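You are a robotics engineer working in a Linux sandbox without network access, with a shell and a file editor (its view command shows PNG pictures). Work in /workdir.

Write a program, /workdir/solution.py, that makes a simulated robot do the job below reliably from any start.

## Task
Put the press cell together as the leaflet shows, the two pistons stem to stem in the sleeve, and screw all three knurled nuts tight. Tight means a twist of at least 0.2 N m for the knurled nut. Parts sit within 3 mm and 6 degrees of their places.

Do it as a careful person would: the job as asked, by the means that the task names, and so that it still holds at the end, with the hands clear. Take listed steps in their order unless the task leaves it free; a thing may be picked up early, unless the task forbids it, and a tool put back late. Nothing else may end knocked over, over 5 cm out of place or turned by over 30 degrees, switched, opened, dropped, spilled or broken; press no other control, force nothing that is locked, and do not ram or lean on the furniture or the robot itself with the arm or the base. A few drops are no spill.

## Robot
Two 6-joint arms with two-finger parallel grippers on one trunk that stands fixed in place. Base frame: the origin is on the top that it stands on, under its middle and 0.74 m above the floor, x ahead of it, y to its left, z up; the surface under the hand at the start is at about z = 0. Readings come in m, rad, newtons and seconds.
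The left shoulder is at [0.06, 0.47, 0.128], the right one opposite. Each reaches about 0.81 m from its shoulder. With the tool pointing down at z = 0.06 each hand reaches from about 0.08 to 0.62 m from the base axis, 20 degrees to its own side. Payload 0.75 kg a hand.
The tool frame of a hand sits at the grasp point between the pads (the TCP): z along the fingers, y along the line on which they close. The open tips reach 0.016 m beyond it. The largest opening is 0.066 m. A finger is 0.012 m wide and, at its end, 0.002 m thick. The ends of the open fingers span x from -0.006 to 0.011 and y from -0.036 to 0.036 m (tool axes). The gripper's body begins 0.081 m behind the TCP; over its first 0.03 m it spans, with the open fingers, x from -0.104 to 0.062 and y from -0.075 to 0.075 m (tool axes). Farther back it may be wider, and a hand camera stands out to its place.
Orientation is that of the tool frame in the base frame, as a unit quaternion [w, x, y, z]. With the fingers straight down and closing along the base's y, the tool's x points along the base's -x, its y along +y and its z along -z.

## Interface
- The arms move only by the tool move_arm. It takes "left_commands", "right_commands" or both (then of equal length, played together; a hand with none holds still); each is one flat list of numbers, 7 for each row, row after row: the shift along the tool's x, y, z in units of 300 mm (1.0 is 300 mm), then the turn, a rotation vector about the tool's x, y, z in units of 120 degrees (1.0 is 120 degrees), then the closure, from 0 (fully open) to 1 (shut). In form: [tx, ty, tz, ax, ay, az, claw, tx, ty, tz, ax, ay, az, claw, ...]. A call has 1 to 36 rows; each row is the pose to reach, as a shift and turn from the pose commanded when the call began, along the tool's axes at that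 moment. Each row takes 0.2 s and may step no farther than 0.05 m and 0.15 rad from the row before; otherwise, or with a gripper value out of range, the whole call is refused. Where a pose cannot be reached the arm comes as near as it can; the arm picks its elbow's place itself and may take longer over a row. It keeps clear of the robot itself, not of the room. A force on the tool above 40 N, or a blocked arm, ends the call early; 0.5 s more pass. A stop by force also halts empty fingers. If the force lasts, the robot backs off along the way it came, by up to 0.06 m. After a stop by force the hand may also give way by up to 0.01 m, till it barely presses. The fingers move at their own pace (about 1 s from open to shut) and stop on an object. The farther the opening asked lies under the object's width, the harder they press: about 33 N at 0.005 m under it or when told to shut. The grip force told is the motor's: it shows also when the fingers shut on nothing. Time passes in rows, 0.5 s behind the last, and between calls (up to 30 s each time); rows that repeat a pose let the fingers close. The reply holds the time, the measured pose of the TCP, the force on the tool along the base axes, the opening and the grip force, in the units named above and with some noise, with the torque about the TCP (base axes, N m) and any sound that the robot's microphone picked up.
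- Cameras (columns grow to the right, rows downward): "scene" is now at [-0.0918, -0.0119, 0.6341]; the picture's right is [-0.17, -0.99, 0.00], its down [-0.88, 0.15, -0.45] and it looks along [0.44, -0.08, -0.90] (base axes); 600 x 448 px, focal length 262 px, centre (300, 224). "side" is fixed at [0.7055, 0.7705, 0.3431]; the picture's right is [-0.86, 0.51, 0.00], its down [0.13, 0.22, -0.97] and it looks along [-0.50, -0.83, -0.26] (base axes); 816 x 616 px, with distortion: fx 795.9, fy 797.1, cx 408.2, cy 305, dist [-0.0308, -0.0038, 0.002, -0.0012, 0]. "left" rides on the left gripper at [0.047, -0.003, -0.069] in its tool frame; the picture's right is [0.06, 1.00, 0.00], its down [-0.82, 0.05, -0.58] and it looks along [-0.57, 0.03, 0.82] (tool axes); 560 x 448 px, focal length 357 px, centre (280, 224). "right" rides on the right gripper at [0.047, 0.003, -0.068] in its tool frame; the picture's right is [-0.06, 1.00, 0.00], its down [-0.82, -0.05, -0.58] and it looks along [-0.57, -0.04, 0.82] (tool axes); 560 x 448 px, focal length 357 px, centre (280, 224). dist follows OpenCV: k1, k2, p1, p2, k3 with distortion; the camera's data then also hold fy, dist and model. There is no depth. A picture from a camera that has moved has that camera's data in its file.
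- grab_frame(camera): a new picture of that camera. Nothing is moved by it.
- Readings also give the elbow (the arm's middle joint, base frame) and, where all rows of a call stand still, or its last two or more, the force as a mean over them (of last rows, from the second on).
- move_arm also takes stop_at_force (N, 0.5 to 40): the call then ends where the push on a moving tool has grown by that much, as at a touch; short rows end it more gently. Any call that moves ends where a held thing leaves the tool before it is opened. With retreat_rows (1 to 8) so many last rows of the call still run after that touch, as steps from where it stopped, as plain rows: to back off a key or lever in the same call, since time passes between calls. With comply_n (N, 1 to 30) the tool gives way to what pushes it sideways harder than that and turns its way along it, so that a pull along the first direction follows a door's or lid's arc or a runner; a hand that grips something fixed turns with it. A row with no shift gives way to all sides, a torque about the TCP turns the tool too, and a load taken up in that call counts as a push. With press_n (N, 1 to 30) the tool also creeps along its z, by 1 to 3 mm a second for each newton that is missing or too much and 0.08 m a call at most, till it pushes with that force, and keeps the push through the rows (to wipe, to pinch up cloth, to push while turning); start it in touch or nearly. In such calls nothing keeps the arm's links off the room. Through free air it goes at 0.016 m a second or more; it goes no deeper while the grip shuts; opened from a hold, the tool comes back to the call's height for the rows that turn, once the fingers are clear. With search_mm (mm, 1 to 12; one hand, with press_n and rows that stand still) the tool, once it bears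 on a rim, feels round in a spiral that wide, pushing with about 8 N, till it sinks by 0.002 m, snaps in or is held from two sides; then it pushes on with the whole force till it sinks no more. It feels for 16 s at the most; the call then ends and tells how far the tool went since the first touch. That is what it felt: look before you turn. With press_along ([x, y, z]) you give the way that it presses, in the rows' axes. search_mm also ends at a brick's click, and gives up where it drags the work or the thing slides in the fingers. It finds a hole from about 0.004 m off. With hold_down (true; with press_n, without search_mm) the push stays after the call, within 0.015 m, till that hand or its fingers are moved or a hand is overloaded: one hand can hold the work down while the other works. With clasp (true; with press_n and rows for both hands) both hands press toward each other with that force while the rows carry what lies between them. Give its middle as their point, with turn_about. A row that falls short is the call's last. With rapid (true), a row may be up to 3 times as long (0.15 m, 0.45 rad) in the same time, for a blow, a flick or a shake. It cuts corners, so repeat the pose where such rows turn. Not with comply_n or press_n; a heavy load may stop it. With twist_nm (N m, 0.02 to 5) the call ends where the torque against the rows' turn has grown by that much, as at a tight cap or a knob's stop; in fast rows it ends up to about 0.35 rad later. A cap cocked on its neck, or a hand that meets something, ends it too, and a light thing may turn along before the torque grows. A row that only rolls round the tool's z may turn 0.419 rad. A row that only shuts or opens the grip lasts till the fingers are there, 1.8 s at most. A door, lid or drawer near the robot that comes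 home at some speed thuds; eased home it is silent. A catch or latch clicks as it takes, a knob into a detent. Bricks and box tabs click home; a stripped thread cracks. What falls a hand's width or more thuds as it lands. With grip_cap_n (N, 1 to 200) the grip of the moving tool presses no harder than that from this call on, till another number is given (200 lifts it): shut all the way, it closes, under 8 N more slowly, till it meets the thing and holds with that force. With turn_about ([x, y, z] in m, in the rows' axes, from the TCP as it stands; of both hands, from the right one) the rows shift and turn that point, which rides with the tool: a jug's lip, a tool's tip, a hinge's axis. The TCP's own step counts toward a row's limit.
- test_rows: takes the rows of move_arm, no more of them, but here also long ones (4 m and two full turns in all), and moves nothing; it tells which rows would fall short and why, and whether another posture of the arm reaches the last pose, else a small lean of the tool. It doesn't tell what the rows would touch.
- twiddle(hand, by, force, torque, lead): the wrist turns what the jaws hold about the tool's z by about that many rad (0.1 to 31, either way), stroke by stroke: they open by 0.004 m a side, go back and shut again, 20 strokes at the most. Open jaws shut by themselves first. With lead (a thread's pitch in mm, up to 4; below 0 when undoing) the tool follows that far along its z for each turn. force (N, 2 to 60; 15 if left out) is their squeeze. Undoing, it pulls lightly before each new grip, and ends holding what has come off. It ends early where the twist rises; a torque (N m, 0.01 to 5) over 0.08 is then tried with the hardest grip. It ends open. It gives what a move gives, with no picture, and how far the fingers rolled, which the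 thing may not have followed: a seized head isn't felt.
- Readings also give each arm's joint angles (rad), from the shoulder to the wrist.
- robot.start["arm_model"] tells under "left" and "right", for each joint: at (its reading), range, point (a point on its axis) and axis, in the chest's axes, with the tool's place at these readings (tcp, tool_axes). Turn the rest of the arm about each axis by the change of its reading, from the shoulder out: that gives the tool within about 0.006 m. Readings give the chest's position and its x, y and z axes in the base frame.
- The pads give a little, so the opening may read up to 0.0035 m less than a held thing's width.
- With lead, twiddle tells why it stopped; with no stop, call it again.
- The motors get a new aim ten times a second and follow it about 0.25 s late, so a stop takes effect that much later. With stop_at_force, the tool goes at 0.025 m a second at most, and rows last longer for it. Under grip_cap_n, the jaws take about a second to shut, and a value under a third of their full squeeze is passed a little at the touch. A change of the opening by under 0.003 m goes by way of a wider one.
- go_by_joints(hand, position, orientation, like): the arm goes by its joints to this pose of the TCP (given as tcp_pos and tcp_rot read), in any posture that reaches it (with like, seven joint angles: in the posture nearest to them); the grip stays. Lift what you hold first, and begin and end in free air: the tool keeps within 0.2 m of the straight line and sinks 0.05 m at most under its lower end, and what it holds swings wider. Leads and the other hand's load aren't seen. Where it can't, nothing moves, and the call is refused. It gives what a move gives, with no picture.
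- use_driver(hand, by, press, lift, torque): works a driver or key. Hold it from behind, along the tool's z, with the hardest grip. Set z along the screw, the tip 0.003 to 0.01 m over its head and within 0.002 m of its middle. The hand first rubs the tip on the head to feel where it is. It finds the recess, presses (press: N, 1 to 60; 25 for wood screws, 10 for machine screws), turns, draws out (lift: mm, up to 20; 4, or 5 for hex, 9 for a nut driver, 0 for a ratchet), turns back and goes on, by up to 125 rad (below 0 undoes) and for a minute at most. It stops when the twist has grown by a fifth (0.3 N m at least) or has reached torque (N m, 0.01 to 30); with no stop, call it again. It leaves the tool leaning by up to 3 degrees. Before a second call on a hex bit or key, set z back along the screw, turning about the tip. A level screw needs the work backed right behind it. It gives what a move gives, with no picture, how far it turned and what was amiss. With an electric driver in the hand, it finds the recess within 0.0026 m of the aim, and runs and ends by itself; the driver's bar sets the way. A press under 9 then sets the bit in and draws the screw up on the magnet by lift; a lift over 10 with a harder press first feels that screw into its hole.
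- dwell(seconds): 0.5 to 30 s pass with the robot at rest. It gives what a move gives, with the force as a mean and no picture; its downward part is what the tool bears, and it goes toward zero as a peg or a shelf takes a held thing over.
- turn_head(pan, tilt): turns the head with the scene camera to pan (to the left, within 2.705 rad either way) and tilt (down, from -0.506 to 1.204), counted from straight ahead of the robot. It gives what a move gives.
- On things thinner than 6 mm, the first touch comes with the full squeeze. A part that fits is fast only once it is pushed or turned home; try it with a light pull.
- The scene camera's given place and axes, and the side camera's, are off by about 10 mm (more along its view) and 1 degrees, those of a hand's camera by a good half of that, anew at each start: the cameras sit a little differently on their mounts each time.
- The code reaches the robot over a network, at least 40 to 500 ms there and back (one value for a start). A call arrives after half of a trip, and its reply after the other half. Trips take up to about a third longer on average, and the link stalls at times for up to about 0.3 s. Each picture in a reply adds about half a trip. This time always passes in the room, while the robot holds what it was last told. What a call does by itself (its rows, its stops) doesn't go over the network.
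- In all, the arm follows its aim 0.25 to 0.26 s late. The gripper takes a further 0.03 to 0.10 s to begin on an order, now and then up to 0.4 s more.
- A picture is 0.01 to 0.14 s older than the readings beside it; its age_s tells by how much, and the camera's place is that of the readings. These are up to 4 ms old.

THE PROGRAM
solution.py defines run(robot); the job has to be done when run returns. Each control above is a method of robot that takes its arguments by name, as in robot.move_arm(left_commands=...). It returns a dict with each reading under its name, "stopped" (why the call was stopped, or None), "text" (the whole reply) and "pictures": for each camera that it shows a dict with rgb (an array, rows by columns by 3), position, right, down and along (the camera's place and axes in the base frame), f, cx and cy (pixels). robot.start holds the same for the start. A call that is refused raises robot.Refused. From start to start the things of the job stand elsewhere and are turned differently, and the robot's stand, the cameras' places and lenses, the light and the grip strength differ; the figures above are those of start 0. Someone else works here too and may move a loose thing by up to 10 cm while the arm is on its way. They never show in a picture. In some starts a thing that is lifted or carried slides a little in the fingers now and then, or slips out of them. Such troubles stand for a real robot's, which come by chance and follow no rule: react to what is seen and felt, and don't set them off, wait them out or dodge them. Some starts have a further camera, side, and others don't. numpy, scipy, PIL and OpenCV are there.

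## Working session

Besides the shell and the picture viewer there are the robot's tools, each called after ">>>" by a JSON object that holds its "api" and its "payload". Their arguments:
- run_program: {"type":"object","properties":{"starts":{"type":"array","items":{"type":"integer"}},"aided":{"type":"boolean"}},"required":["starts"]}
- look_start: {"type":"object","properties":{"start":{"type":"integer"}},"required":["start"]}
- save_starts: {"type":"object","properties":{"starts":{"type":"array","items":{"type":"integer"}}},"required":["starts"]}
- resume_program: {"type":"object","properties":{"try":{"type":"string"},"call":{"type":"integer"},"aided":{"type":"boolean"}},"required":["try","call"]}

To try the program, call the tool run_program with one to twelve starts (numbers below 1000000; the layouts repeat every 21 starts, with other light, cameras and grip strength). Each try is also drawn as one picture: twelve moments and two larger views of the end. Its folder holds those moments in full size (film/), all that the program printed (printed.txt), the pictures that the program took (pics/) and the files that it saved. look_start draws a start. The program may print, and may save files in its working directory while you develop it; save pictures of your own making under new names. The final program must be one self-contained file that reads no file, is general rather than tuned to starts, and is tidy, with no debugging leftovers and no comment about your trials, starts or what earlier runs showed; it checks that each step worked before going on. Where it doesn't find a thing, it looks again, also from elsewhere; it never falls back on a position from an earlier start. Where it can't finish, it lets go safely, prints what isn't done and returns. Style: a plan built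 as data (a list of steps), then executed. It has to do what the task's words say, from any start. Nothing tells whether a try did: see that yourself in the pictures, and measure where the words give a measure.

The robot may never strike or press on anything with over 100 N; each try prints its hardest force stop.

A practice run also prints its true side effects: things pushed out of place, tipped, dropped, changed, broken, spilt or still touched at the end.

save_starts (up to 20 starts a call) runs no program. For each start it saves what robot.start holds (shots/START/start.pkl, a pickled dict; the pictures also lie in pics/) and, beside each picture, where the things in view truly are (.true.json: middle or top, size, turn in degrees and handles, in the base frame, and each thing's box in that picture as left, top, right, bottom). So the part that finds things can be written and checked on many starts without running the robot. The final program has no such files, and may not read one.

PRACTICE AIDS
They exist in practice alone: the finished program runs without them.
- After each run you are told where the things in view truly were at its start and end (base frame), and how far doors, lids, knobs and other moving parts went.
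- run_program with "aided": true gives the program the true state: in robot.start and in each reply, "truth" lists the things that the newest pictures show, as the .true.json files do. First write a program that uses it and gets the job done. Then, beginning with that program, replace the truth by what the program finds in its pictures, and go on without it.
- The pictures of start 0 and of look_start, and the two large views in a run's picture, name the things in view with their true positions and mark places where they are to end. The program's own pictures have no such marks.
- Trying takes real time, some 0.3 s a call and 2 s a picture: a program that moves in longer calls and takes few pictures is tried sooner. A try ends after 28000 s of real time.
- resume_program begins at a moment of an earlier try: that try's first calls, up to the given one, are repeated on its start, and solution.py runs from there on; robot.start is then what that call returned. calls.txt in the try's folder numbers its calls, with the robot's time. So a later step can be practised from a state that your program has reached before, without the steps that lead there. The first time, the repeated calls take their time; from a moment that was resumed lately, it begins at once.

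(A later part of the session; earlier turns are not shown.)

View /workdir/v/a.png

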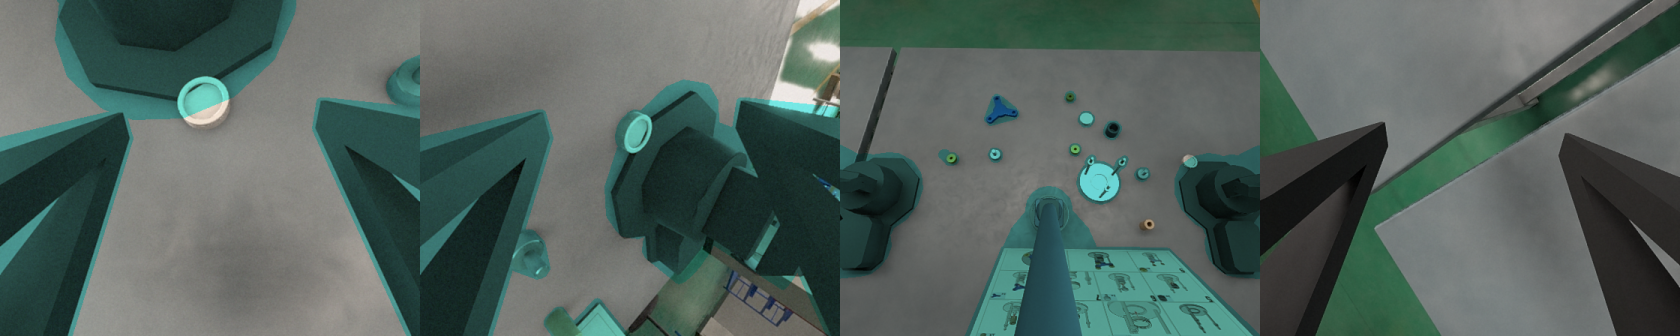

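```bash
cd /workdir && wc -l src/* && cat src/72_survey.py
```

```text
   100 src/00_head.py
   122 src/10_kin.py
   127 src/20_shapes.py
    78 src/21_parts.py
   152 src/30_room.py
   175 src/40_vision.py
   180 src/45_finding.py
    63 src/50_calib.py
   169 src/60_arm.py
   105 src/65_grips.py
   174 src/70_bench.py
   175 src/72_survey.py
    46 src/75_routes.py
   263 src/80_handling.py
   129 src/85_screw.py
   109 src/90_plan.py
  2167 total


# ---------------------------------------------------------------- taking stock

STOCK = Counter(cup=2, piston=2, sleeve=1, jacket=1, plate=1, nut=3)
PANS = (0.0, 0.9, -0.9)
BALL = np.array([np.array(way) / norm(way) for way in itertools.product((-1, 0, 1), repeat=3) if any(way)])


def cover_drums(picture, drums):
    for x, y, radius, foot, top in drums:
        picture.cover(np.array([(x, y, z) + radius * flat(a) for a in np.arange(0, 6.28, 0.4) for z in (foot, top)]), 3)


def cover_known(bench, picture):
    """Leave out of a picture all that is accounted for."""
    cover_drums(picture, [drum for drum in FIXTURES if drum[3] == 0] + drums_round(BASE, bench.base))
    picture.cover(np.vstack([MAST[0] + share * (MAST[1] - MAST[0]) + 0.03 * BALL for share in (0, 0.7)]))
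    if bench.leaflet is not None:
        picture.cover(apply(bench.leaflet, LEAFLET_STAND))
    for arm in bench.arms:
        if np.abs(arm.q - PARKED).max() < 0.1:
            for *centre, radius in arm.balls(arm.width):
                picture.cover(point(arm.tool, centre) + radius * BALL)
    for part in bench.parts:
        picture.cover(apply(part.pose, part.shape.cloud), 2)


def overview(bench, pan=0.0):
    """A picture of the table from the head, with the arms out of the way."""
    bench.park(*bench.arms)
    bench.robot.turn_head(pan=pan, tilt=1.2)
    picture = Picture(bench.robot.grab_frame(camera='scene')['pictures']['scene'])
    picture.camera = picture.camera @ bench.head_error
    return picture


def find_base(bench):
    """Find the leaflet and the base from the head, and calibrate the arms on the base."""
    bench.base = bench.leaflet = None
    for pan in PANS:
        picture = overview(bench, pan)
        if bench.leaflet is None:
            bench.leaflet = find_leaflet(picture)
        if bench.leaflet is not None:
            picture.cover(apply(bench.leaflet, LEAFLET_CORNERS), 2)
        if bench.base is None:
            fit = best_base(picture)
            log('base in overview %.2f' % fit.score, fit.pose[:3, 3] * 1e3, true_of('press cell base', UP))  # dev
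            bench.base = levelled(fit.pose) if fit.score > 0.55 else None
        if bench.base is not None and bench.leaflet is not None:
            break
    if bench.base is None:
        raise Trouble('the base is nowhere to be seen')
    bench.calibrate_arms()
    align_head(bench)


def follow_base(bench):
    """See from the head whether the cell has been moved."""
    turns = pose(turn(2, np.arange(-60, 60, 6) * DEG))
    fit = overview(bench).locate(bench.cell(), bench.base @ turns, 0.11, ON_TABLE)
    log('cell in overview %.2f' % fit.score, six(inv(bench.base) @ fit.pose))  # dev
    move = to_six(inv(bench.base) @ fit.pose)
    if fit.score > 0.55 and (norm(move[:3]) > 5 * MM or abs(move[5]) > 5 * DEG):
        bench.move_base(levelled(fit.pose))


def align_head(bench):
    """Learn the head camera's true seat from the things that the hands have measured."""
    picture, things = overview(bench), Group(bench.solids())
    spread = np.array([10 * MM, 10 * MM, 20 * MM, 0.02, 0.02, 0.02])
    starts = [picture.fit(things, pose(), spread, picture.camera, (6, 4, 2.5), T @ inv(bench.base)).pose
              for T in picture.search(BASE, [bench.base], 0.04)]
    fit = picture.best_fit(things, pose(), spread, picture.camera, starts)
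    log('head %.2f' % fit.score, six(inv(picture.camera) @ inv(fit.pose) @ picture.camera))  # dev
    if fit.score > 0.55:
        bench.head_error = bench.head_error @ inv(picture.camera) @ inv(fit.pose) @ picture.camera
        picture.camera = inv(fit.pose) @ picture.camera
        leaflet = None if missing(bench) else find_leaflet(picture)
        if leaflet is not None:
            bench.leaflet, bench.leaflet_margin = leaflet, 10 * MM


def take_stock(bench, picture, aim=None):
    """Note the parts in a hand's picture that are not known yet; round the place aimed at, look harder."""
    cover_known(bench, picture)
    spots = [spot for spot in blobs(picture) if norm(spot - picture.camera[:3, 3]) < 0.24]
    for spot in spots + ([] if aim is None else [aim]):
        part = picture.shows(picture.pixels(spot[None]))[0] and identify(
            picture, spot, sought=missing(bench) if aim is not None and norm(spot - aim) < 0.04 else ())
        if not part or any(norm(part.middle - other.middle) < 0.02 for other in bench.parts):
            continue
        part.pose = right_way_up(picture, part.kind, part.pose)
        log('found', part.kind, part.middle * 1e3, 'tilt %.0f' % (np.arccos(part.pose[2, 2]) / DEG), identify.note, true_of(part.kind, part.middle))  # dev
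        picture.cover(apply(part.pose, part.shape.cloud), 2)
        moved = [other for other in bench.parts if other.kind == part.kind and not other.seated]
        if moved and not missing(bench)[part.kind]:
            bench.lose(min(moved, key=lambda other: norm(other.middle - part.middle)))
        if missing(bench)[part.kind]:
            bench.parts.append(part)


def missing(bench):
    return STOCK - Counter(part.kind for part in bench.parts)


def inspect(bench, spots):
    """Look closely at places, about in their order, until no part is missing."""
    here = SHOULDERS[0]
    while spots and missing(bench):
        likely = range(min(len(spots), sum(missing(bench).values())))
        here = spots.pop(min(likely, key=lambda k: norm(spots[k] - here) + (spots[k][1] * here[1] < 0)))
        if any(norm((here - part.middle)[:2]) < part.shape.radius + 8 * MM for part in bench.parts):
            continue
        log('inspect', here * 1e3)  # dev
        for arm in sorted(bench.arms, key=lambda arm: norm(arm.build.root[:3, 3] - here)):
            bench.take_turn(arm)
            if bench.go_and_see(arm, here):
                take_stock(bench, arm.look(), here)
                break


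def look_round(bench, place):
    """Look at a place from all sides for a part that has come to rest on or against something."""
    known = Group([(shape, shifted(at, -place)) for shape, at in bench.solids() + [(RING, bench.base)]])
    pictures = []
    for arm in bench.arms:
        bench.take_turn(arm)
        for goal in bench.tour(arm, place, 3):
            bench.travel(arm, [goal, arm.q], OPEN, margin=0.02)
            pictures.append(arm.look())
            pictures[-1].discount(known, pose(p=place))
    log('ROUND', place * 1e3)  # dev
    for kind in missing(bench):
        fit = find_astray(pictures, kind, place, bench.solids())
        log('astray', kind, '%.2f' % fit.score, fit.points, Part(kind, fit.pose).middle * 1e3, 'tilt %.0f' % (np.arccos(fit.pose[2, 2]) / DEG), true_of(kind, fit.pose[:3, 3]))  # dev
        if fit.score > 0.64 and merit(fit) > 30 and lowest(kind, fit.pose) > -4 * MM:
            bench.parts.append(Part(kind, fit.pose))


def unexplained(bench, pan=0.0):
    """The places where the head sees something that is not accounted for."""
    picture = overview(bench, pan)
    cover_known(bench, picture)
    return blobs(picture)[:sum(missing(bench).values()) + 5]


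def find_parts(bench):
    """Look for the missing parts: where the head sees something, on the base, and then all over the table."""
    def from_base(place):
        return norm(place - bench.base[:3, 3])

    for pan in PANS:
        if missing(bench):
            inspect(bench, unexplained(bench, pan))
    if missing(bench):
        for place in [point(bench.base, 0.06 * UP), *sorted(unexplained(bench), key=from_base)[:2]]:
            if missing(bench):
                look_round(bench, place)
    places, near = lattice(0.14, 8 * MM)
    inspect(bench, sorted(places[near], key=from_base)[:24])
    if missing(bench):
        raise Trouble('not to be found: ' + ', '.join(missing(bench).elements()))


def survey(bench):
    """Find whatever is not known yet, or not any more."""
    if not bench.calibrated:
        find_base(bench)
    find_parts(bench)
    if bench.table is None:
        align_head(bench)
        stood_on = [*(part.middle for part in bench.parts), bench.base[:3, 3], *SHOULDERS, *(SHOULDERS + (0.1, 0, 0))]
        bench.table = cv2.convexHull((np.array(stood_on)[:, :2] / MM).astype(np.float32))
```

```bash
cd /workdir && cat src/45_finding.py && cat src/30_room.py
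```

```text
# ---------------------------------------------------------------- finding things in pictures

SEEN = 0.45                                     # the least score of a fit that is believed
ON_TABLE = np.array([10 * MM, 10 * MM, 1.5 * MM, 0.006, 0.006, 0.3])    # how far off a thing may stand
ANYHOW = np.array([20 * MM, 20 * MM, 20 * MM, 0.3, 0.3, 0.3])
# bounds on how much warmer than the table a part looks, at the 25th and the 90th percentile of its pixels
WARMTH = {'nut': ((-0.1, 0.36), (1, 2)), 'sleeve': ((0.1, 0.15), (0.4, 0.45)), 'plate': ((-2, -2), (-0.2, 0.1))}
GREY = ((-0.15, -0.1), (0.13, 0.2))
SHOULDERS = np.array([Build(side).root[:3, 3] * [1, 1, 0] for side in SIDE])
LEAFLET_CORNERS = np.array([(x * LEAFLET_HALF_WIDTH, y, z) for x in (-1, 1) for y, z in (
    (0, 0), (LEAFLET_HEIGHT / np.tan(LEAFLET_SLOPE), LEAFLET_HEIGHT))])
LEAFLET_STAND = np.vstack([LEAFLET_CORNERS, LEAFLET_CORNERS[::2] + (0, LEAFLET_DEPTH, 0)])


def lattice(gap, height=0.0):
    """Level places round the robot, in rows and columns, and which of them an arm can reach."""
    x, y = np.meshgrid(np.arange(-0.2, 0.76, gap), np.arange(-0.8, 0.81, gap))
    places = np.dstack([x, y, np.full(x.shape, height)])
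    return places, norm(places[:, :, None] - SHOULDERS, axis=-1).min(-1) < 0.72


def find_leaflet(picture):
    """The leaflet's pose: where its sheet covers the most of cream and the least of table and floor."""
    bright, warm, plain = tints(picture.tone, picture.covered == 0)
    cream = plain & (warm + 0.4 * bright > 0.075) & (warm > 0.02) & (warm < 0.2)
    cream = cv2.morphologyEx(cream.astype(np.uint8), cv2.MORPH_CLOSE, np.ones((5, 5)))
    evidence = np.where(cream, 1, np.where(plain & (bright < -0.2), 0, -1)).astype(np.float32)

    def stand(x, y, angle):
        return pose(turn(2, angle), [x, y, 0]) @ pose(p=-LEAFLET_CORNERS.mean(0) * [1, 1, 0])

    def covers(place):
        sheet = np.zeros_like(cream)
        corners = picture.pixels(apply(stand(*place), LEAFLET_CORNERS))
        cv2.fillConvexPoly(sheet, cv2.convexHull(np.clip(corners, -2000, 2000).round().astype(np.int32)), 1)
        return cv2.mean(evidence, sheet)[0] * cv2.countNonZero(sheet)

    densest = cv2.minMaxLoc(cv2.GaussianBlur(cream.astype(np.float32), (0, 0), 40, borderType=cv2.BORDER_CONSTANT))[3]
    middle = picture.ground(np.array(densest), LEAFLET_HEIGHT / 2)
    places = [np.array([*middle[:2], angle]) for angle in np.arange(0, 360, 30) * DEG]
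    for scale, keep in zip(0.7**np.arange(11), [12, 8, 6, 4, 3, 2, 2, 1, 1, 1, 1]):
        steps = DICE.normal(0, [0.05, 0.05, 0.25], (50, 3)) * scale
        places = sorted((max([place, *(place + steps)], key=covers) for place in places), key=covers)[-keep:]
    return stand(*places[0]) if covers(places[0]) > 0.02 * picture.scale(middle)**2 else None


def best_base(picture):
    """The best fit of the base anywhere within reach."""
    places, near = lattice(0.16)
    starts = [start for place in places[near & (norm(places, axis=-1) > 0)]
              for start in picture.search(BASE, pose(turn(2, np.arange(0, 120, 10) * DEG), place), 0.085, count=1)]
    fits = [picture.fit(BASE, start, ON_TABLE * [1, 1, 6, 3, 3, 1]) for start in starts
            if drum_distance(start[:3, 3], np.array(FIXTURES)).min() > 0.03]
    return max(fits, key=merit, default=Fit(pose()))


def blobs(picture):
    """Places where something small stands out from the table, the plainest first."""
    places, near = lattice(2.5 * MM, 8 * MM)
    pixels = picture.pixels(places).astype(np.float32)
    shown = picture.shows(pixels.reshape(-1, 2)).reshape(near.shape)
    if not (shown & near).any():
        return []
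    top = cv2.remap(np.clip(picture.tone * 0.95, 0, 255).astype(np.uint8), pixels, None, cv2.INTER_LINEAR)
    fill = cv2.blur(top * shown[..., None].astype(np.float32), (41, 41)) / (
        cv2.blur(shown.astype(np.float32), (41, 41))[..., None] + 1e-4)
    ground = cv2.medianBlur(np.where(shown[..., None], top, fill).astype(np.uint8), 41)
    bright, _, plain = tints(ground, shown & near)
    sharp = cv2.morphologyEx(picture.tone, cv2.MORPH_GRADIENT, np.ones((5, 5))) - 6 * picture.grain
    contrast = np.maximum(norm(top.astype(np.float32) - ground, axis=2),
                          2 * cv2.remap(sharp.mean(2), pixels, None, cv2.INTER_LINEAR))
    spot = cv2.GaussianBlur(np.minimum(contrast, 40) * shown, (0, 0), 3.5)
    ring = cv2.circle(np.zeros((29, 29), np.uint8), (14, 14), 14, 1)
    line = np.max([np.minimum(np.roll(spot, step, (0, 1)), np.roll(spot, -step, (0, 1)))
                   for step in np.argwhere(ring[:15]) - 14], 0)
    table = shown & plain & (bright > -0.25)
    blue = tints(top, shown & near)[1] < -0.18
    salience = ((spot - 0.4 * cv2.dilate(spot, ring) - 0.3 * line + 10 * blue)
                * cv2.GaussianBlur(1.0 * table, (0, 0), 6) * (table & near))
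    peaks = (spot >= cv2.dilate(spot, np.ones((17, 17)))) & (salience > 7)
    return list(places[peaks][np.argsort(-salience[peaks])])


def merit(fit):
    """How much of a picture a fit explains."""
    return (fit.score - 0.3) * fit.points


def attitudes(kind, spot, tilt):
    """The poses, in all bearings that look different, of a part that rests at a spot with this tilt."""
    bearings = range(0, 120, 6) if kind == 'plate' else range(0, 360, 12) if tilt % 180 else [0]
    return np.array([resting(kind, spot, tilt, bearing * DEG) for bearing in bearings])


def coloured_like(picture, kind, at):
    """Whether a picture has the colour of this kind of part at a pose."""
    shape, (low, high) = SHAPES[kind], WARMTH.get(kind, GREY)
    pixels = picture.pixels(apply(at, 0.8 * shape.cloud + 0.1 * shape.height * UP))
    x, y = pixels[picture.shows(pixels)].round().astype(int).T
    warmth = np.percentile(picture.warmth[y, x], [25, 90]) if len(x) > 0.7 * len(pixels) else np.nan
    return np.all(np.less(low, warmth) & np.less(warmth, high))


def right_way_up(picture, kind, at):
    """A fitted pose, turned over if it is that of a standing cup whose top face says otherwise:
    an open one shows its far wall as a dark band between floor and rim."""
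    eye, face = picture.camera[:3, 3], Part(kind, at).middle + SHAPES[kind].height / 2 * UP
    if kind != 'cup' or abs(at[2, 2]) < 0.9 or (eye - face)[2] < 0.37 * norm(eye - face):
        return at
    rays = np.array([face + r * flat(heading(face - eye) + a)
                     for a in np.linspace(-0.9, 0.9, 15) for r in np.arange(-6, 19, 0.4) * MM])
    pixels = picture.pixels(rays).astype(np.float32)
    shown = (picture.shows(pixels) & in_sight(rays, eye, picture.solids)).reshape(15, -1).all(1)
    if shown.sum() < 5:
        return at
    tone = np.log(cv2.remap(picture.tone, pixels.reshape(15, -1, 2)[shown], None, cv2.INTER_LINEAR).mean(2))
    banks = np.minimum(np.maximum.accumulate(tone, 1), np.maximum.accumulate(tone[:, ::-1], 1)[:, ::-1])
    hollow = np.median((banks - tone).max(1)) > 0.07
    log('    hollow %.3f' % np.median((banks - tone).max(1)), 'FLIPPED' if hollow != (at[2, 2] > 0) else '')  # dev
    return at if hollow == (at[2, 2] > 0) else at @ upside_down(kind)


def identify(picture, spot, sought):
    """The part that rests at about this spot, or None. It has to stand upright unless some kinds are sought here,
    and to show plainly unless it is one of them."""
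    found = []
    for lying in (False, True)[:1 + bool(sought)]:
        for kind, shape in SHAPES.items():
            for tilt in (tilt for tilt in TILTS[kind] if bool(tilt % 180) == lying):
                starts = picture.search(shape, attitudes(kind, spot, tilt), max(shape.height, shape.radius),
                                        count=16 if lying else 3)
                fits = [picture.fit(shape, T, ON_TABLE, pose(p=T[:3, 3]))
                        for T in starts if coloured_like(picture, kind, T)]
                favour = 1.3 if (kind, tilt) == ('cup', 0) else 1.0     # a white cup's hollow shows only faintly
                found += [(merit(fit) * favour, fit.score, Part(kind, fit.pose)) for fit in fits if fit.score > 0.5]
        worth, score, part = max(found, key=lambda entry: entry[0], default=(0, 0, None))
        identify.note = ' '.join('%s%.0f:%.2f/%.0f' % (p.kind[:3], p.pose[2, 2], s, w) for w, s, p in sorted(found, key=lambda e: -e[0])[:5])  # dev
        if score > (0.7 if sought else 0.6) and worth > 12:
            return part
    return part if worth > 10 and part.kind in sought else None


def any_attitude(kind):
    """The poses of a part about its middle, in all attitudes that look different."""
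    most = {'sleeve': 90, 'jacket': 90, 'plate': 36}.get(kind, 180)
    angles = [(bearing, tilt, spin - bearing) for tilt in range(0, most + 1, 18)
              for bearing in np.linspace(0, 360, int(19 * np.sin(tilt * DEG)) + 1, endpoint=False)
              for spin in (range(0, 120, 10) if kind == 'plate' else [0])]
    return pose(Rotation.from_euler('ZYZ', angles, degrees=True).as_matrix()) @ pose(p=-SHAPES[kind].height / 2 * UP)


def fit_in_all(pictures, shape, T):
    """Lay a shape onto the edges of several pictures at once."""
    for width in (7, 5, 3, 2, 1.2, 0.8):
        fits = [picture.fit(shape, T, ANYHOW * width / 7, widths=[width]) for picture in pictures]
        weight = sum(fit.weight for fit in fits) + np.diag(ANYHOW**-2)
        T = T @ from_six(np.linalg.solve(weight, sum(fit.weight @ to_six(inv(T) @ fit.pose) for fit in fits)))
    points = sum(fit.points for fit in fits)
    return Fit(T, sum(fit.score * fit.points for fit in fits) / (points + 1), weight, points)


def find_astray(pictures, kind, place, solids):
    """The best fit of a part that lies anyhow near a place, among solids that may hide some of it."""
    shape, poses = SHAPES[kind], any_attitude(kind)

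    def fits_near(place, reach, depths, hiding):
        starts = []
        for picture, depth in itertools.product(pictures, depths):
            picture.solids = hiding
            found = picture.search(shape, shifted(poses, place + depth * picture.camera[:3, 2]), reach,
                                   picture.camera[:3, :2].T, count=12)
            picture.solids = solids
            starts += [picture.fit(shape, T, ANYHOW, widths=(5, 3, 2, 1.2, 0.8)) for T in found]
        return [fit_in_all(pictures, shape, start.pose) for start in sorted(starts, key=merit)[-24:]]

    rough = max(fits_near(place, 0.07, (-0.04, 0, 0.04), []), key=merit, default=Fit(pose(p=place)))
    log('   rough %.2f' % rough.score, rough.points)  # dev
    return max([rough] + fits_near(Part(kind, rough.pose).middle, 0.02, [0], solids), key=merit)

# ---------------------------------------------------------------- obstacles and ways round them

MAST = np.array([0.0, 0.0, 0.08]), np.array([-0.165, 0.0, 0.67])
FIXTURES = [(0, 0, 0.052, 0, 0.066), (0, 0, 0.037, 0, 0.102), (-0.15, 0, 0.11, 0.59, 0.76)] + [
    (x, y, r, 0, top) for y in (-0.47, 0.47)                    # upright drums: x, y, radius, foot, top
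    for x, r, top in ((0.06, 0.11, 0.008), (0.06, 0.072, 0.085), (0.06, 0.055, 0.18),
                      (-0.03, 0.055, 0.065), (-0.09, 0.06, 0.065))]
BARRED = [(0, 0, 0.058, 0, 0.066)] + [                          # where the robot itself lets no hand go
    (x, y, r, 0, top) for y in (-0.47, 0.47)
    for x, r, top in ((0.06, 0.114, 0.1), (0.06, 0.08, 0.14), (0.06, 0.055, 0.22), (-0.05, 0.08, 0.105))]
LEAFLET_HALF_WIDTH, LEAFLET_DEPTH, LEAFLET_HEIGHT, LEAFLET_SLOPE = 0.21, 0.193, 0.265, 62 * DEG
AMPLE = 12 * MM                                                 # a gap that needs no second thought
BENT = 0.2                                                      # rad by which a wrist is safely off straight


def rod_distance(points, a, b):
    share = ((points - a) * (b - a)).sum(-1, keepdims=True) / ((b - a)**2).sum(-1, keepdims=True)
    return norm(points - a - np.clip(share, 0, 1) * (b - a), axis=-1)


def drum_distance(points, drums):
    """Distance from points (..., 3) to drums (..., 5)."""
    out = np.sqrt((points[..., 0] - drums[..., 0])**2 + (points[..., 1] - drums[..., 1])**2) - drums[..., 2]
    over = np.maximum(points[..., 2] - drums[..., 4], drums[..., 3] - points[..., 2])
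    return np.sqrt(np.maximum(out, 0)**2 + np.maximum(over, 0)**2) + np.minimum(np.maximum(out, over), 0)


def leaflet_distance(points, leaflet):
    """Distance to the leaflet's stand; its frame is at the middle of the lower edge, y to the back."""
    if leaflet is None:
        return np.full(points.shape[:-1], np.inf)
    x, y, z = np.moveaxis(apply(inv(leaflet), points), -1, 0)
    faces = np.stack([np.abs(x) - LEAFLET_HALF_WIDTH, y - LEAFLET_DEPTH,
                      np.maximum(z * np.cos(LEAFLET_SLOPE) - y * np.sin(LEAFLET_SLOPE),
                                 z - LEAFLET_HEIGHT)])
    return norm(np.maximum(faces, 0), axis=0) + np.minimum(faces.max(0), 0)


def stages(a, b):
    """The postures by which an arm goes from a to b: the wrist passes through straight on its own."""
    if a[4] * b[4] > 0 and abs(a[4]) > BENT / 2:
        return [b]
    if abs(a[4]) < BENT:
        return [np.r_[a[:4], BENT * np.sign(b[4]), a[5]], b]
    at = a + (b - a) * a[4] / (a[4] - b[4])
    return [np.r_[at[:4], BENT * np.sign(end[4]), at[5]] for end in (a, b)] + [b]


class Room:
    """What one arm has to keep clear of."""

    def __init__(self, build, drums, leaflet, leaflet_margin, other_chain):
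        self.build, self.leaflet, self.leaflet_margin = build, leaflet, leaflet_margin
        self.drums = np.array(FIXTURES + drums)
        self.wide_drums = np.array(FIXTURES + BARRED + drums)
        self.tall_drums = np.array([drum for drum in FIXTURES[:3] + drums if drum[4] > 0.06])
        points, _, T = other_chain
        self.rods = [(*MAST, 0.03), (points[0], points[2], 0.08), (points[2], points[3], 0.07),
                     (points[3], point(T, [0, 0, -0.07]), 0.13)]

    def robot_distance(self, points):
        gaps = [rod_distance(points, a, b) - r for a, b, r in self.rods]
        return np.min([*gaps, leaflet_distance(points, self.leaflet) - self.leaflet_margin], 0)

    def link_gap(self, q):
        """Least gap (m) of the links, of the hand to its own arm and of the wrist to the waist's axis."""
        points, axes, T = self.build.chain(q)
        root, elbow, wrist = (points[..., k, None, :] for k in (0, 2, 3))
        upper, fore = np.linspace(0.45, 1, 5)[:, None], np.linspace(0.14, 1, 7)[:, None]
        centres = np.concatenate([root + upper * (elbow - root), elbow + fore * (wrist - elbow)], -2)
        radii = np.r_[[0.06] * 5, [0.045] * 7]
        behind_mast = np.maximum(centres[..., 0] + 0.15, -self.build.sign * centres[..., 1])
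        gaps = [self.robot_distance(centres), centres[..., 2] - 0.02, behind_mast,
                drum_distance(centres[..., None, :], self.tall_drums).min(-1)]
        hand = apply(T, HAND_BALLS[:-2, :3])
        own = np.minimum(rod_distance(hand, root, elbow) - 0.04, rod_distance(hand, elbow, wrist) - 0.03)
        ahead = ((wrist - root)[..., 0, :] * np.cross(axes[..., 1, :], UP)).sum(-1)
        return np.min([(np.min(gaps, 0) - radii).min(-1), (own - HAND_BALLS[:-2, 3]).min(-1), ahead - 0.06], 0)

    def ball_gap(self, T, balls, floor=0.0):
        """Least gap of balls (x, y, z, radius) that ride with the tool at poses T."""
        centres = apply(T, balls[:, :3])
        gaps = [self.robot_distance(centres), centres[..., 2] - floor,
                drum_distance(centres[..., None, :], self.wide_drums).min(-1)]
        return (np.min(gaps, 0) - balls[:, 3]).min(-1)

    def hand_gap(self, T, width):
        """The gap of the hand's true outline at each pose T, up to AMPLE; the finger ends get 4 mm more."""
        patches, centres, radii = hand_patches(round(width, 3))
        grace = 4 * MM * (patches[..., 2] > 0)
        drums = self.drums[drum_distance(T[:, None, :3, 3], self.drums).min(0) < 0.17]
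        centres, gaps = apply(T, centres), np.minimum(AMPLE, self.ball_gap(T, HAND_BALLS[-2:]))
        i, j, k = np.nonzero(drum_distance(centres[..., None, :], drums) - radii[:, None] < AMPLE)
        np.minimum.at(gaps, i, (drum_distance(apply(T[i], patches[j]), drums[k, None]) + grace[j]).min(1))
        i, j = np.nonzero(np.minimum(self.robot_distance(centres), centres[..., 2]) - radii < AMPLE)
        points = apply(T[i], patches[j])
        np.minimum.at(gaps, i, (np.minimum(self.robot_distance(points), points[..., 2]) + grace[j]).min(1))
        return gaps

    def barred(self, q, width):
        """Whether the robot, which goes by its readings, would keep the hand from one of these postures."""
        patches, centres, radii = hand_patches(round(width, 3))
        T, drums = Build(self.build.side).tool(q), np.array(BARRED)
        i, j, k = np.nonzero(drum_distance(apply(T, centres)[..., None, :], drums) < radii[:, None] + 3 * MM)
        return (drum_distance(apply(T[i], patches[j]), drums[k, None]) < 3 * MM).any()

    def way(self, start, goal, balls):
        """Joint postures from start to goal whose straight connections are clear, or None."""
        def gap(q):
            return np.minimum(self.link_gap(q), self.ball_gap(self.build.tool(q), balls, floor=0.03))

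        def clear(a, b):
            stops = [a, *stages(a, b)]
            q = np.vstack([np.linspace(u, v, int(np.abs((v - u) * lever).sum() / 0.015) + 2)
                           for u, v in zip(stops, stops[1:])])
            return (gap(q) >= needed(q)).all()

        def needed(q):                      # near either end, no more room than that end has
            away = norm((q[:, None] - ends) * lever, axis=-1)
            return np.minimum(0.02, (end_gaps - 0.003 + slope * away).min(-1))

        lever = np.array([0.5, 0.5, 0.4, 0.2, 0.2, 0.1])
        ends = np.array([start, goal])
        end_gaps, slope = gap(ends), 0.25
        if clear(start, goal):
            return [start, *stages(start, goal)]
        for spread, slope in ((0.12, 0.25), (0.3, 0.25), (0.2, 0.08), (0.7, 0.08), (0.3, 0.02)):
            share = np.clip(DICE.uniform(-0.3, 1.3, (150, 1)) + DICE.normal(0, spread, (150, 6)), 0, 1)
            nodes = start + share * (goal - start) + spread * DICE.normal(
                [0, -1, -1, 0, 1, 0], [0.5, 1.5, 1.5, 0.5, 1.5, 0.5], (150, 6))
            nodes = np.vstack([ends, nodes[(gap(nodes) >= needed(nodes)) & comfortable(nodes)]])
            length = norm((nodes[:, None] - nodes) * lever, axis=-1) + 0.03
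            cost, before = np.full(length.shape, np.inf), {0: None}
            cost[0, 1:] = length[0, 1:]
            for _ in range(1200):
                i, j = np.unravel_index(np.argmin(cost + 1.5 * length[1]), cost.shape)
                so_far, cost[i, j] = cost[i, j], np.inf
                if np.isinf(so_far):
                    break
                if not clear(nodes[i], nodes[j]):
                    continue
                before[j] = i
                if j == 1:
                    route = []
                    while j:
                        route, j = stages(nodes[before[j]], nodes[j]) + route, before[j]
                    return [start, *route]
                cost[j] = so_far + length[j]
                cost[:, list(before)] = np.inf
        return None
```

```bash
cd /workdir && cat src/70_bench.py && cat src/40_vision.py
```

```text
# ---------------------------------------------------------------- what is known of the bench

class Bench:
    """The arms, the base, the parts and the leaflet, as last seen."""

    def __init__(self, robot):
        self.robot = robot
        self.arms = [Arm(robot, side) for side in SIDE]
        self.calibrated = False
        self.head_error = pose()                # the head camera's true pose in its told one
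        self.base = self.leaflet = None
        self.leaflet_margin = 30 * MM
        self.table = None                       # outline (mm) of the area that is known to be table
        self.parts = []

    def in_cell(self, place):
        """Whether a place is among the posts, where the way in and out is from straight above."""
        roofed = any(part.kind == 'plate' and part.seated and part.pose[2, 3] > place[2] for part in self.parts)
        return norm(place[:2] - self.base[:2, 3]) < BASE.radius and not roofed

    def lose(self, part):
        self.parts.remove(part)
        for arm in self.arms:
            if arm.part is part:
                arm.part = None

    def move_base(self, to):
        for part in self.parts:
            if part.seated:
                part.pose = to @ inv(self.base) @ part.pose
        self.base = to

    def room(self, arm, without=None, margin=0.0, alone=False):
        """The obstacles for an arm. With a margin, the base counts as one solid drum; alone, the other arm
        counts as parked."""
        drums = [drum for part in self.parts if part not in (without, arm.part)
                 for drum in drums_round(part.shape, part.pose)]
        if self.base is not None:
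            drums += [(*self.base[:2, 3], BASE.radius + margin, 0, BASE.height + margin)] if margin \
                else drums_round(BASE, self.base)
        other = self.arms[arm is self.arms[0]]
        return Room(arm.build, drums, self.leaflet, self.leaflet_margin,
                    other.build.chain(PARKED if alone else other.q))

    def travel(self, arm, goals, opening=None, margin=2 * MM):
        """Bring an arm through free air to the first of these postures that it can get to."""
        room, balls = self.room(arm, margin=margin), arm.balls(max(arm.width, opening or 0))
        way = next(filter(None, (room.way(arm.q, goal, balls) for goal in np.atleast_2d(goals))), None)
        if way is None:
            raise Trouble(f'no free way for the {arm.side} arm')
        arm.free_height = 0.0
        arm.follow(way, opening)
        arm.free_height = arm.tool[2, 3]

    def park(self, *arms):
        for arm in arms:
            if np.abs(arm.q - PARKED).max() > 0.1:
                self.travel(arm, PARKED)

    def clear_the_view(self):
        """Raise the hands over whatever stands on the table and park them, the outer one first."""
        for arm in sorted(self.arms, key=lambda arm: -abs(arm.tool[1, 3])):
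            arm.follow([arm.q, arm.q - (0, 0.25, 0, 0, 0, 0), PARKED], OPEN)

    def take_turn(self, arm):
        self.park(*(other for other in self.arms if other is not arm))

    def solids(self, but=None):
        """The things that may hide one another."""
        return [(part.shape, part.pose) for part in self.parts if part is not but] + [(BASE, self.base)]

    def cell(self):
        """The base with what is seated on it."""
        return Group([(BASE, pose())] + [(part.shape, inv(self.base) @ part.pose)
                                         for part in self.parts if part.seated])

    def free_spots(self, kind):
        """A few roomy places on the table, for the left arm, the right arm and both."""
        grid = np.stack(np.meshgrid(np.arange(0.1, 0.5, 0.02), np.arange(-0.5, 0.51, 0.02), [0.01]), -1).reshape(-1, 3)
        inside = np.array([cv2.pointPolygonTest(self.table, spot[:2] / MM, True) * MM for spot in grid])
        drums = np.array(FIXTURES + [(*self.base[:2, 3], BASE.radius + 0.04, 0, BASE.height)]
                         + [drum for part in self.parts for drum in drums_round(part.shape, part.pose)])
        clear = np.min([drum_distance(grid[:, None], drums).min(1), inside + 0.03,
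                        leaflet_distance(grid, self.leaflet) - 0.03], 0)
        wishes = np.array([(0.25, 0, 0), (0.3, 0.17, 0), (0.3, -0.17, 0), (0.42, 0.33, 0), (0.42, -0.33, 0)])
        best = np.unique((np.minimum(clear, 0.09) - 0.25 * norm(grid - wishes[:, None], axis=2)).argmax(1))
        return grid[best[clear[best] > SHAPES[kind].radius + 0.02]]

    def viewpoints(self, arm, target, slants, distances, margin=0.02):
        """Clear postures in which a hand's camera looks down at a place, within these slants and distances."""
        room = self.room(arm, margin=margin)
        angles = DICE.uniform([0, np.pi - slants[1], 0], [2 * np.pi, np.pi - slants[0], 2 * np.pi], (1500, 3))
        for stretch in (1.0, 1.25, 1.6):
            cameras = (pose(Rotation.from_euler('ZYZ', angles).as_matrix(), target)
                       @ pose(turn(0, -0.17), -DICE.uniform(distances[0], distances[1] * stretch, (1500, 1)) * UP))
            q = np.vstack([arm.build.joints(cameras @ inv(arm.calibration.mount), branch) for branch in (1, -1)])
            q = q[comfortable(q) & (np.abs(q[:, 3]) < 1.8) & (np.abs(q[:, 5]) < 2.2)]
            q = q[np.minimum(room.link_gap(q), room.ball_gap(arm.build.tool(q), arm.balls(OPEN), 0.04)) > 0.025]
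            if len(q) > 60:
                break
        return q

    def go_and_see(self, arm, target, near=None, slants=(25 * DEG, 45 * DEG)):
        """Bring a hand's camera to a free view of a place, in a posture near the given one; whether it can."""
        q = self.viewpoints(arm, target, slants, (0.15, 0.19))
        if not len(q):
            return False
        eyes = (arm.build.tool(q) @ arm.calibration.mount)[:, None, :3, 3]
        line = pose(p=target + (eyes - target) * np.linspace(0.25, 1, 25)[:, None])
        blocked = self.room(arm).ball_gap(line, np.array([[0, 0, 0, 0.015]])).min(1) < 0
        self.travel(arm, q[np.argsort(norm(q - (arm.q if near is None else near), axis=1) + 5 * blocked)[:3]], OPEN)
        return True

    def tour(self, arm, target, count):
        """Postures, as unlike as possible, from which a hand's camera sees a place."""
        q = self.viewpoints(arm, target, (0, 1.15), (0.17, 0.26))
        chosen = [arm.q]
        for _ in range(min(count, len(q))):
            chosen.append(q[np.argmax(norm((q[:, None] - chosen) * [3, 1, 1, 1, 1, 0.7], axis=2).min(1))])
        return min(itertools.permutations(chosen[1:]),
                   key=lambda tour: np.abs(np.diff([arm.q, *tour], axis=0)).max(1).sum())

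    def calibrate(self, arm):
        """Learn an arm's true geometry; where that arm sees the base."""
        calibration, base, shots = arm.calibration, self.base, []
        calibration.views.clear()

        def measure(frame, q, reach):
            picture = arm.picture(frame, q)
            turns = [0] if calibration.views else np.arange(-60, 60, 5) * DEG
            fit = max((picture.fit(BASE, start, [0.02] * 3 + [0.05] * 3,
                                   widths=(7, 5, 3, 2, 1.2, 0.8, 0.7)[0 if reach > 0.01 else 2:])
                       for start in picture.search(BASE, base @ pose(turn(2, turns)), reach, count=6)),
                      key=SCORE, default=Fit(base))
            log('base view %.2f' % fit.score, six(inv(base) @ fit.pose))  # dev
            if fit.score > 0.55:
                calibration.see_base(q, picture, fit)
            return fit.score > 0.55

        for goal in self.tour(arm, point(base, 0.06 * UP), 7):
            self.travel(arm, [goal, arm.q], OPEN, margin=0.02)
            arm.look()
            shots.append((arm.frame, arm.q))
            if measure(*shots[-1], reach=0.06):
                base = calibration.solve(base)[0]
        calibration.see_fingers([frame for frame, _ in shots])
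        if len(calibration.views) >= 3:
            base, rough = calibration.solve(base)[0], len(calibration.views)
            for shot in shots:
                measure(*shot, reach=0.008)
            del calibration.views[:rough]
        while len(calibration.views) >= 4:
            base, misses = calibration.solve(base)
            if misses.max() < 5:
                return base
            del calibration.views[np.argmax(misses)]
        raise Trouble(f'the {arm.side} camera does not show the base clearly')

    def calibrate_arms(self):
        """Calibrate both arms and bring them into one frame, midway between their own."""
        seen = []
        for arm in sorted(self.arms, key=lambda arm: norm(arm.build.root[:3, 3] - self.base[:3, 3])):
            self.take_turn(arm)
            self.base = self.calibrate(arm)
            seen.append((arm, self.base))
        apart = to_six(inv(seen[0][1]) @ seen[1][1])
        log('arms apart', six(from_six(apart)))  # dev
        if norm(apart[:3]) > 40 * MM or abs(apart[5]) > 5 * DEG:
            raise Trouble('the two hands saw the base in different places')
        self.base, self.calibrated = seen[0][1] @ from_six(apart / 2), True
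        for arm, base in seen:
            arm.build.root = self.base @ inv(base) @ arm.build.root

# ---------------------------------------------------------------- measuring in pictures

LEVEL = np.eye(3)[:2]
# score: the share of the edge points that lie on an edge; weight: the pose's inverse covariance
Fit = namedtuple('Fit', 'pose score weight points', defaults=(0.0, np.zeros((6, 6)), 0))
SCORE = operator.attrgetter('score')


def tints(tone, among):
    """How much brighter and warmer each pixel is than the grey table, and whether it is free of green."""
    red, green, blue = np.moveaxis(np.log(tone + 1.0), -1, 0)
    plain = np.abs(green - (red + blue) / 2) < 0.045
    table = among & plain & (green > np.percentile(green[among], 70) - 0.25)
    return *(tint - np.median(tint[table] if table.any() else tint) for tint in (green, red - blue)), plain


class Picture:
    """A camera picture together with the camera's pose, as well as that is known."""

    def __init__(self, data):
        self.rgb = np.asarray(data['rgb'])
        self.focal, self.centre = data['f'], np.array([data['cx'], data['cy']]) - 0.5
        self.camera = rigid(pose(np.array([data['right'], data['down'], data['along']]).T, data['position']))
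        self.tone = cv2.GaussianBlur(np.sqrt(self.rgb.astype(np.float32) + 10) * 16, (0, 0), 0.7)
        self.grain = max(0.35, float(np.median(np.abs(self.tone[::3, 2:] - self.tone[::3, :-2]))) * 0.6)
        self.covered = np.zeros(self.rgb.shape[:2], np.uint8)
        self.solids = []                        # (shape, pose) of things that may stand in the way

    def pixels(self, points):
        seen = apply(inv(self.camera), points)
        return seen[..., :2] / np.maximum(seen[..., 2:], 1e-3) * self.focal + self.centre

    def ground(self, pixel, height=0.0):
        """Where the ray of a pixel meets a level plane."""
        ray = self.camera[:3, :3] @ np.append((pixel - self.centre) / self.focal, 1)
        return self.camera[:3, 3] + ray * (height - self.camera[2, 3]) / min(ray[2], -1e-3)

    def scale(self, at):
        """Pixels to the metre at a place."""
        return self.focal / max(0.05, point(inv(self.camera), at)[2])

    def cover(self, points, rim=4):
        """Leave out of all measuring what lies within the hull of these points."""
        points = points[apply(inv(self.camera), points)[:, 2] > 5 * MM]
        if len(points):
            hull = cv2.convexHull(self.pixels(points).round().astype(np.int32))
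            cv2.fillConvexPoly(self.covered, hull, 1)
            cv2.polylines(self.covered, [hull], True, 1, 2 * rim)

    def discount(self, shape, T):
        """Leave out of all measuring the edges of a thing that is known."""
        for pixel in self.outline(shape, T, spacing=1.0)[1].round().astype(int):
            cv2.circle(self.covered, pixel, 2, 1, -1)

    def shows(self, pixels):
        height, width = self.covered.shape
        x, y = np.clip(pixels, 0, (width - 1, height - 1)).round().astype(int).T
        return (x > 2) & (y > 2) & (x < width - 3) & (y < height - 3) & (self.covered[y, x] == 0)

    def outline(self, shape, T, spacing=2.5):
        """The edge points of a shape at pose T that show, their pixels and the normals there."""
        eye = self.camera[:3, 3]
        points, along = shape.edges(point(inv(T), eye), spacing / self.scale(T[:3, 3]))
        placed = apply(T, points)
        pixels = self.pixels(placed)
        tangent = self.pixels(apply(T, points + along * 1e-4)) - pixels
        shown = self.shows(pixels) & (norm(tangent, axis=1) > 2e-5 * self.scale(T[:3, 3]))
        shown[shown] = in_sight(placed[shown], eye, self.solids)
        normals = tangent[shown] @ [[0, 1], [-1, 0]] / norm(tangent[shown], axis=1, keepdims=True)
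        return points[shown], pixels[shown], normals

    def steps(self, pixels, normals, reach):
        """Offsets along the normals at which the colour steps, and how clearly (0 to 1)."""
        offsets = np.arange(-reach - 1, reach + 1.1, 0.5)
        profile = 0
        for aside in (-1, 0, 1):
            at = (pixels + aside * normals @ [[0, 1], [-1, 0]])[:, None] + offsets[:, None] * normals[:, None]
            profile = profile + cv2.remap(self.tone, at.astype(np.float32), None, cv2.INTER_CUBIC,
                                          borderMode=cv2.BORDER_REPLICATE) / 3
        slope = np.sqrt(((profile[:, 2:] - profile[:, :-2])**2).mean(2))
        a, b, c = slope[:, :-2], slope[:, 1:-1], slope[:, 2:]
        peak = (b > a) & (b >= c)
        return (offsets[2:-2] + peak * 0.25 * (a - c) / np.minimum(a - 2 * b + c, -1e-6),
                peak * b**3 / (b**3 + (3.5 * self.grain)**3))

    def fit(self, shape, T, spread, frame=None, widths=(2.5, 1.5, 1.0, 0.7), start=None):
        """Lay a shape onto the picture's edges.

        T is where it is expected and spread how far off that may be: three shifts and three turns
        in the given frame, or else in the shape's own. widths are the search widths (px).
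        """
        about = pose() if frame is None else inv(T) @ frame
        expected, T = T @ about, (T if start is None else start) @ about
        prior = np.diag(1 / np.square(spread))
        for width in widths:
            points, pixels, normals = self.outline(shape, T @ inv(about))
            if len(points) < 8:
                return Fit(expected @ inv(about))
            points = apply(inv(about), points)
            offsets, clear = self.steps(pixels, normals, int(2.5 * width + 1.5))
            for _ in range(4):
                misses = offsets - ((self.pixels(apply(T, points)) - pixels) * normals).sum(1)[:, None]
                pulls = clear * np.exp(-0.5 * (misses / width)**2)
                pull, miss = pulls.max(1), misses[np.arange(len(points)), pulls.argmax(1)]
                trust = pull / (pull + 0.3) / max(width, 1.0)**2
                relative = inv(self.camera) @ T
                seen = apply(relative, points)
                change = (np.c_[normals, -(normals * seen[:, :2]).sum(1) / seen[:, 2]]
                          * self.focal / seen[:, 2:]) @ relative[:3, :3]
                J = np.c_[change, np.cross(points, change)]
                weight, off = J.T @ (J * trust[:, None]), to_six(inv(expected) @ T)
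                held = prior * max(1.0, trust.sum() / 30)       # neighbouring points err together
                T = T @ from_six(np.linalg.solve(weight + held, J.T @ (trust * miss) - held @ off))
        score = pull.sum() / (len(pull) + 5) - 0.004 * off @ prior @ off
        return Fit(rigid(T @ inv(about)), score, weight, len(pull))

    def best_fit(self, shape, T, spread, frame=None, starts=()):
        """The best of several fits, also from a little aside in each way that the shape is free to move."""
        about = pose() if frame is None else inv(T) @ frame
        best = max((self.fit(shape, T, spread, frame, start=start) for start in [T, *starts]), key=SCORE)
        for _ in range(4):
            firmness, ways = np.linalg.eigh(best.weight * np.outer(spread, spread) / max(best.points, 1))
            hops = [way * spread * min(1.5, 1.1 / np.sqrt(firm)) * sign
                    for firm, way in zip(firmness, ways.T) for sign in (1, -1) if firm > 0.1]
            before, best = best, max([best] + [
                self.fit(shape, T, spread, frame, (1.0, 0.7), best.pose @ about @ from_six(hop) @ inv(about))
                for hop in hops], key=SCORE)
            if best.score < before.score + 0.01:
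                break
        return best

    def grain_lines(self):
        """The direction of the edge at each pixel, as a doubled angle, faded where there is none."""
        gx, gy = (cv2.Sobel(self.tone, -1, *order) / 8 for order in ((1, 0), (0, 1)))
        field = np.dstack([(gx * gx - gy * gy).mean(2), (2 * gx * gy).mean(2)])
        return field / (norm(field, axis=2, keepdims=True) + (3 * self.grain)**2)

    def warmth(self):
        return tints(self.tone, self.covered == 0)[1]

    def search(self, shape, poses, reach, axes=LEVEL, count=3):
        """Try each pose at all shifts within reach (m) along two axes; the poses that match best."""
        step = max(0.6 * MM, reach / 25, 0.8 / self.scale(poses[0][:3, 3]))
        field = cv2.GaussianBlur(self.grain_lines * (self.covered == 0)[..., None], (0, 0),
                                 min(2.5, 0.7 * step * self.scale(poses[0][:3, 3])))
        offsets = np.arange(-int(reach / step), int(reach / step) + 1) * step
        shifts = np.stack(np.meshgrid(offsets, offsets), -1).reshape(-1, 2) @ axes
        moves, found = (shifts @ self.camera[:3, :3]).astype(np.float32).T[..., None], []
        for T in poses:
            points, _, normals = self.outline(shape, T)
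            if len(points) < 8:
                continue
            some = slice(None, None, len(points) // 200 + 1)
            x, y, z = apply(inv(self.camera) @ T, points[some]).astype(np.float32).T[:, None] + moves
            zoom, (a, b) = self.focal / np.maximum(z, 1e-3), normals[some].T
            lines = cv2.remap(field, x * zoom + float(self.centre[0]), y * zoom + float(self.centre[1]),
                              cv2.INTER_LINEAR)
            votes = (lines[..., 0] @ (a * a - b * b) + lines[..., 1] @ (2 * a * b)) / (len(a) + 5)
            peaks = votes >= cv2.dilate(votes.reshape(len(offsets), -1), np.ones((5, 5))).ravel()
            found += [(votes[k], shifts[k], T) for k in np.flatnonzero(peaks)]
        return [shifted(T, by) for _, by, T in sorted(found, key=lambda peak: -peak[0])[:count]]

    def locate(self, shape, poses, reach, spread):
        """The best fit of a thing that stands on the table within reach of one of these poses."""
        starts = self.search(shape, poses, reach) or poses[:1]
        start = max(starts, key=lambda T: self.fit(shape, T, spread, pose(p=T[:3, 3])).score)
        return self.best_fit(shape, start, spread, pose(p=start[:3, 3]))

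    def track(self, shape, T, spread, frame=None):
        """The best fit of a thing that is expected at T."""
        starts = self.search(shape, [T], 2 * MM + 2 * max(spread[:3]), self.camera[:3, :2].T)
        return self.best_fit(shape, T, spread, pose(p=T[:3, 3]) if frame is None else frame, starts)
```

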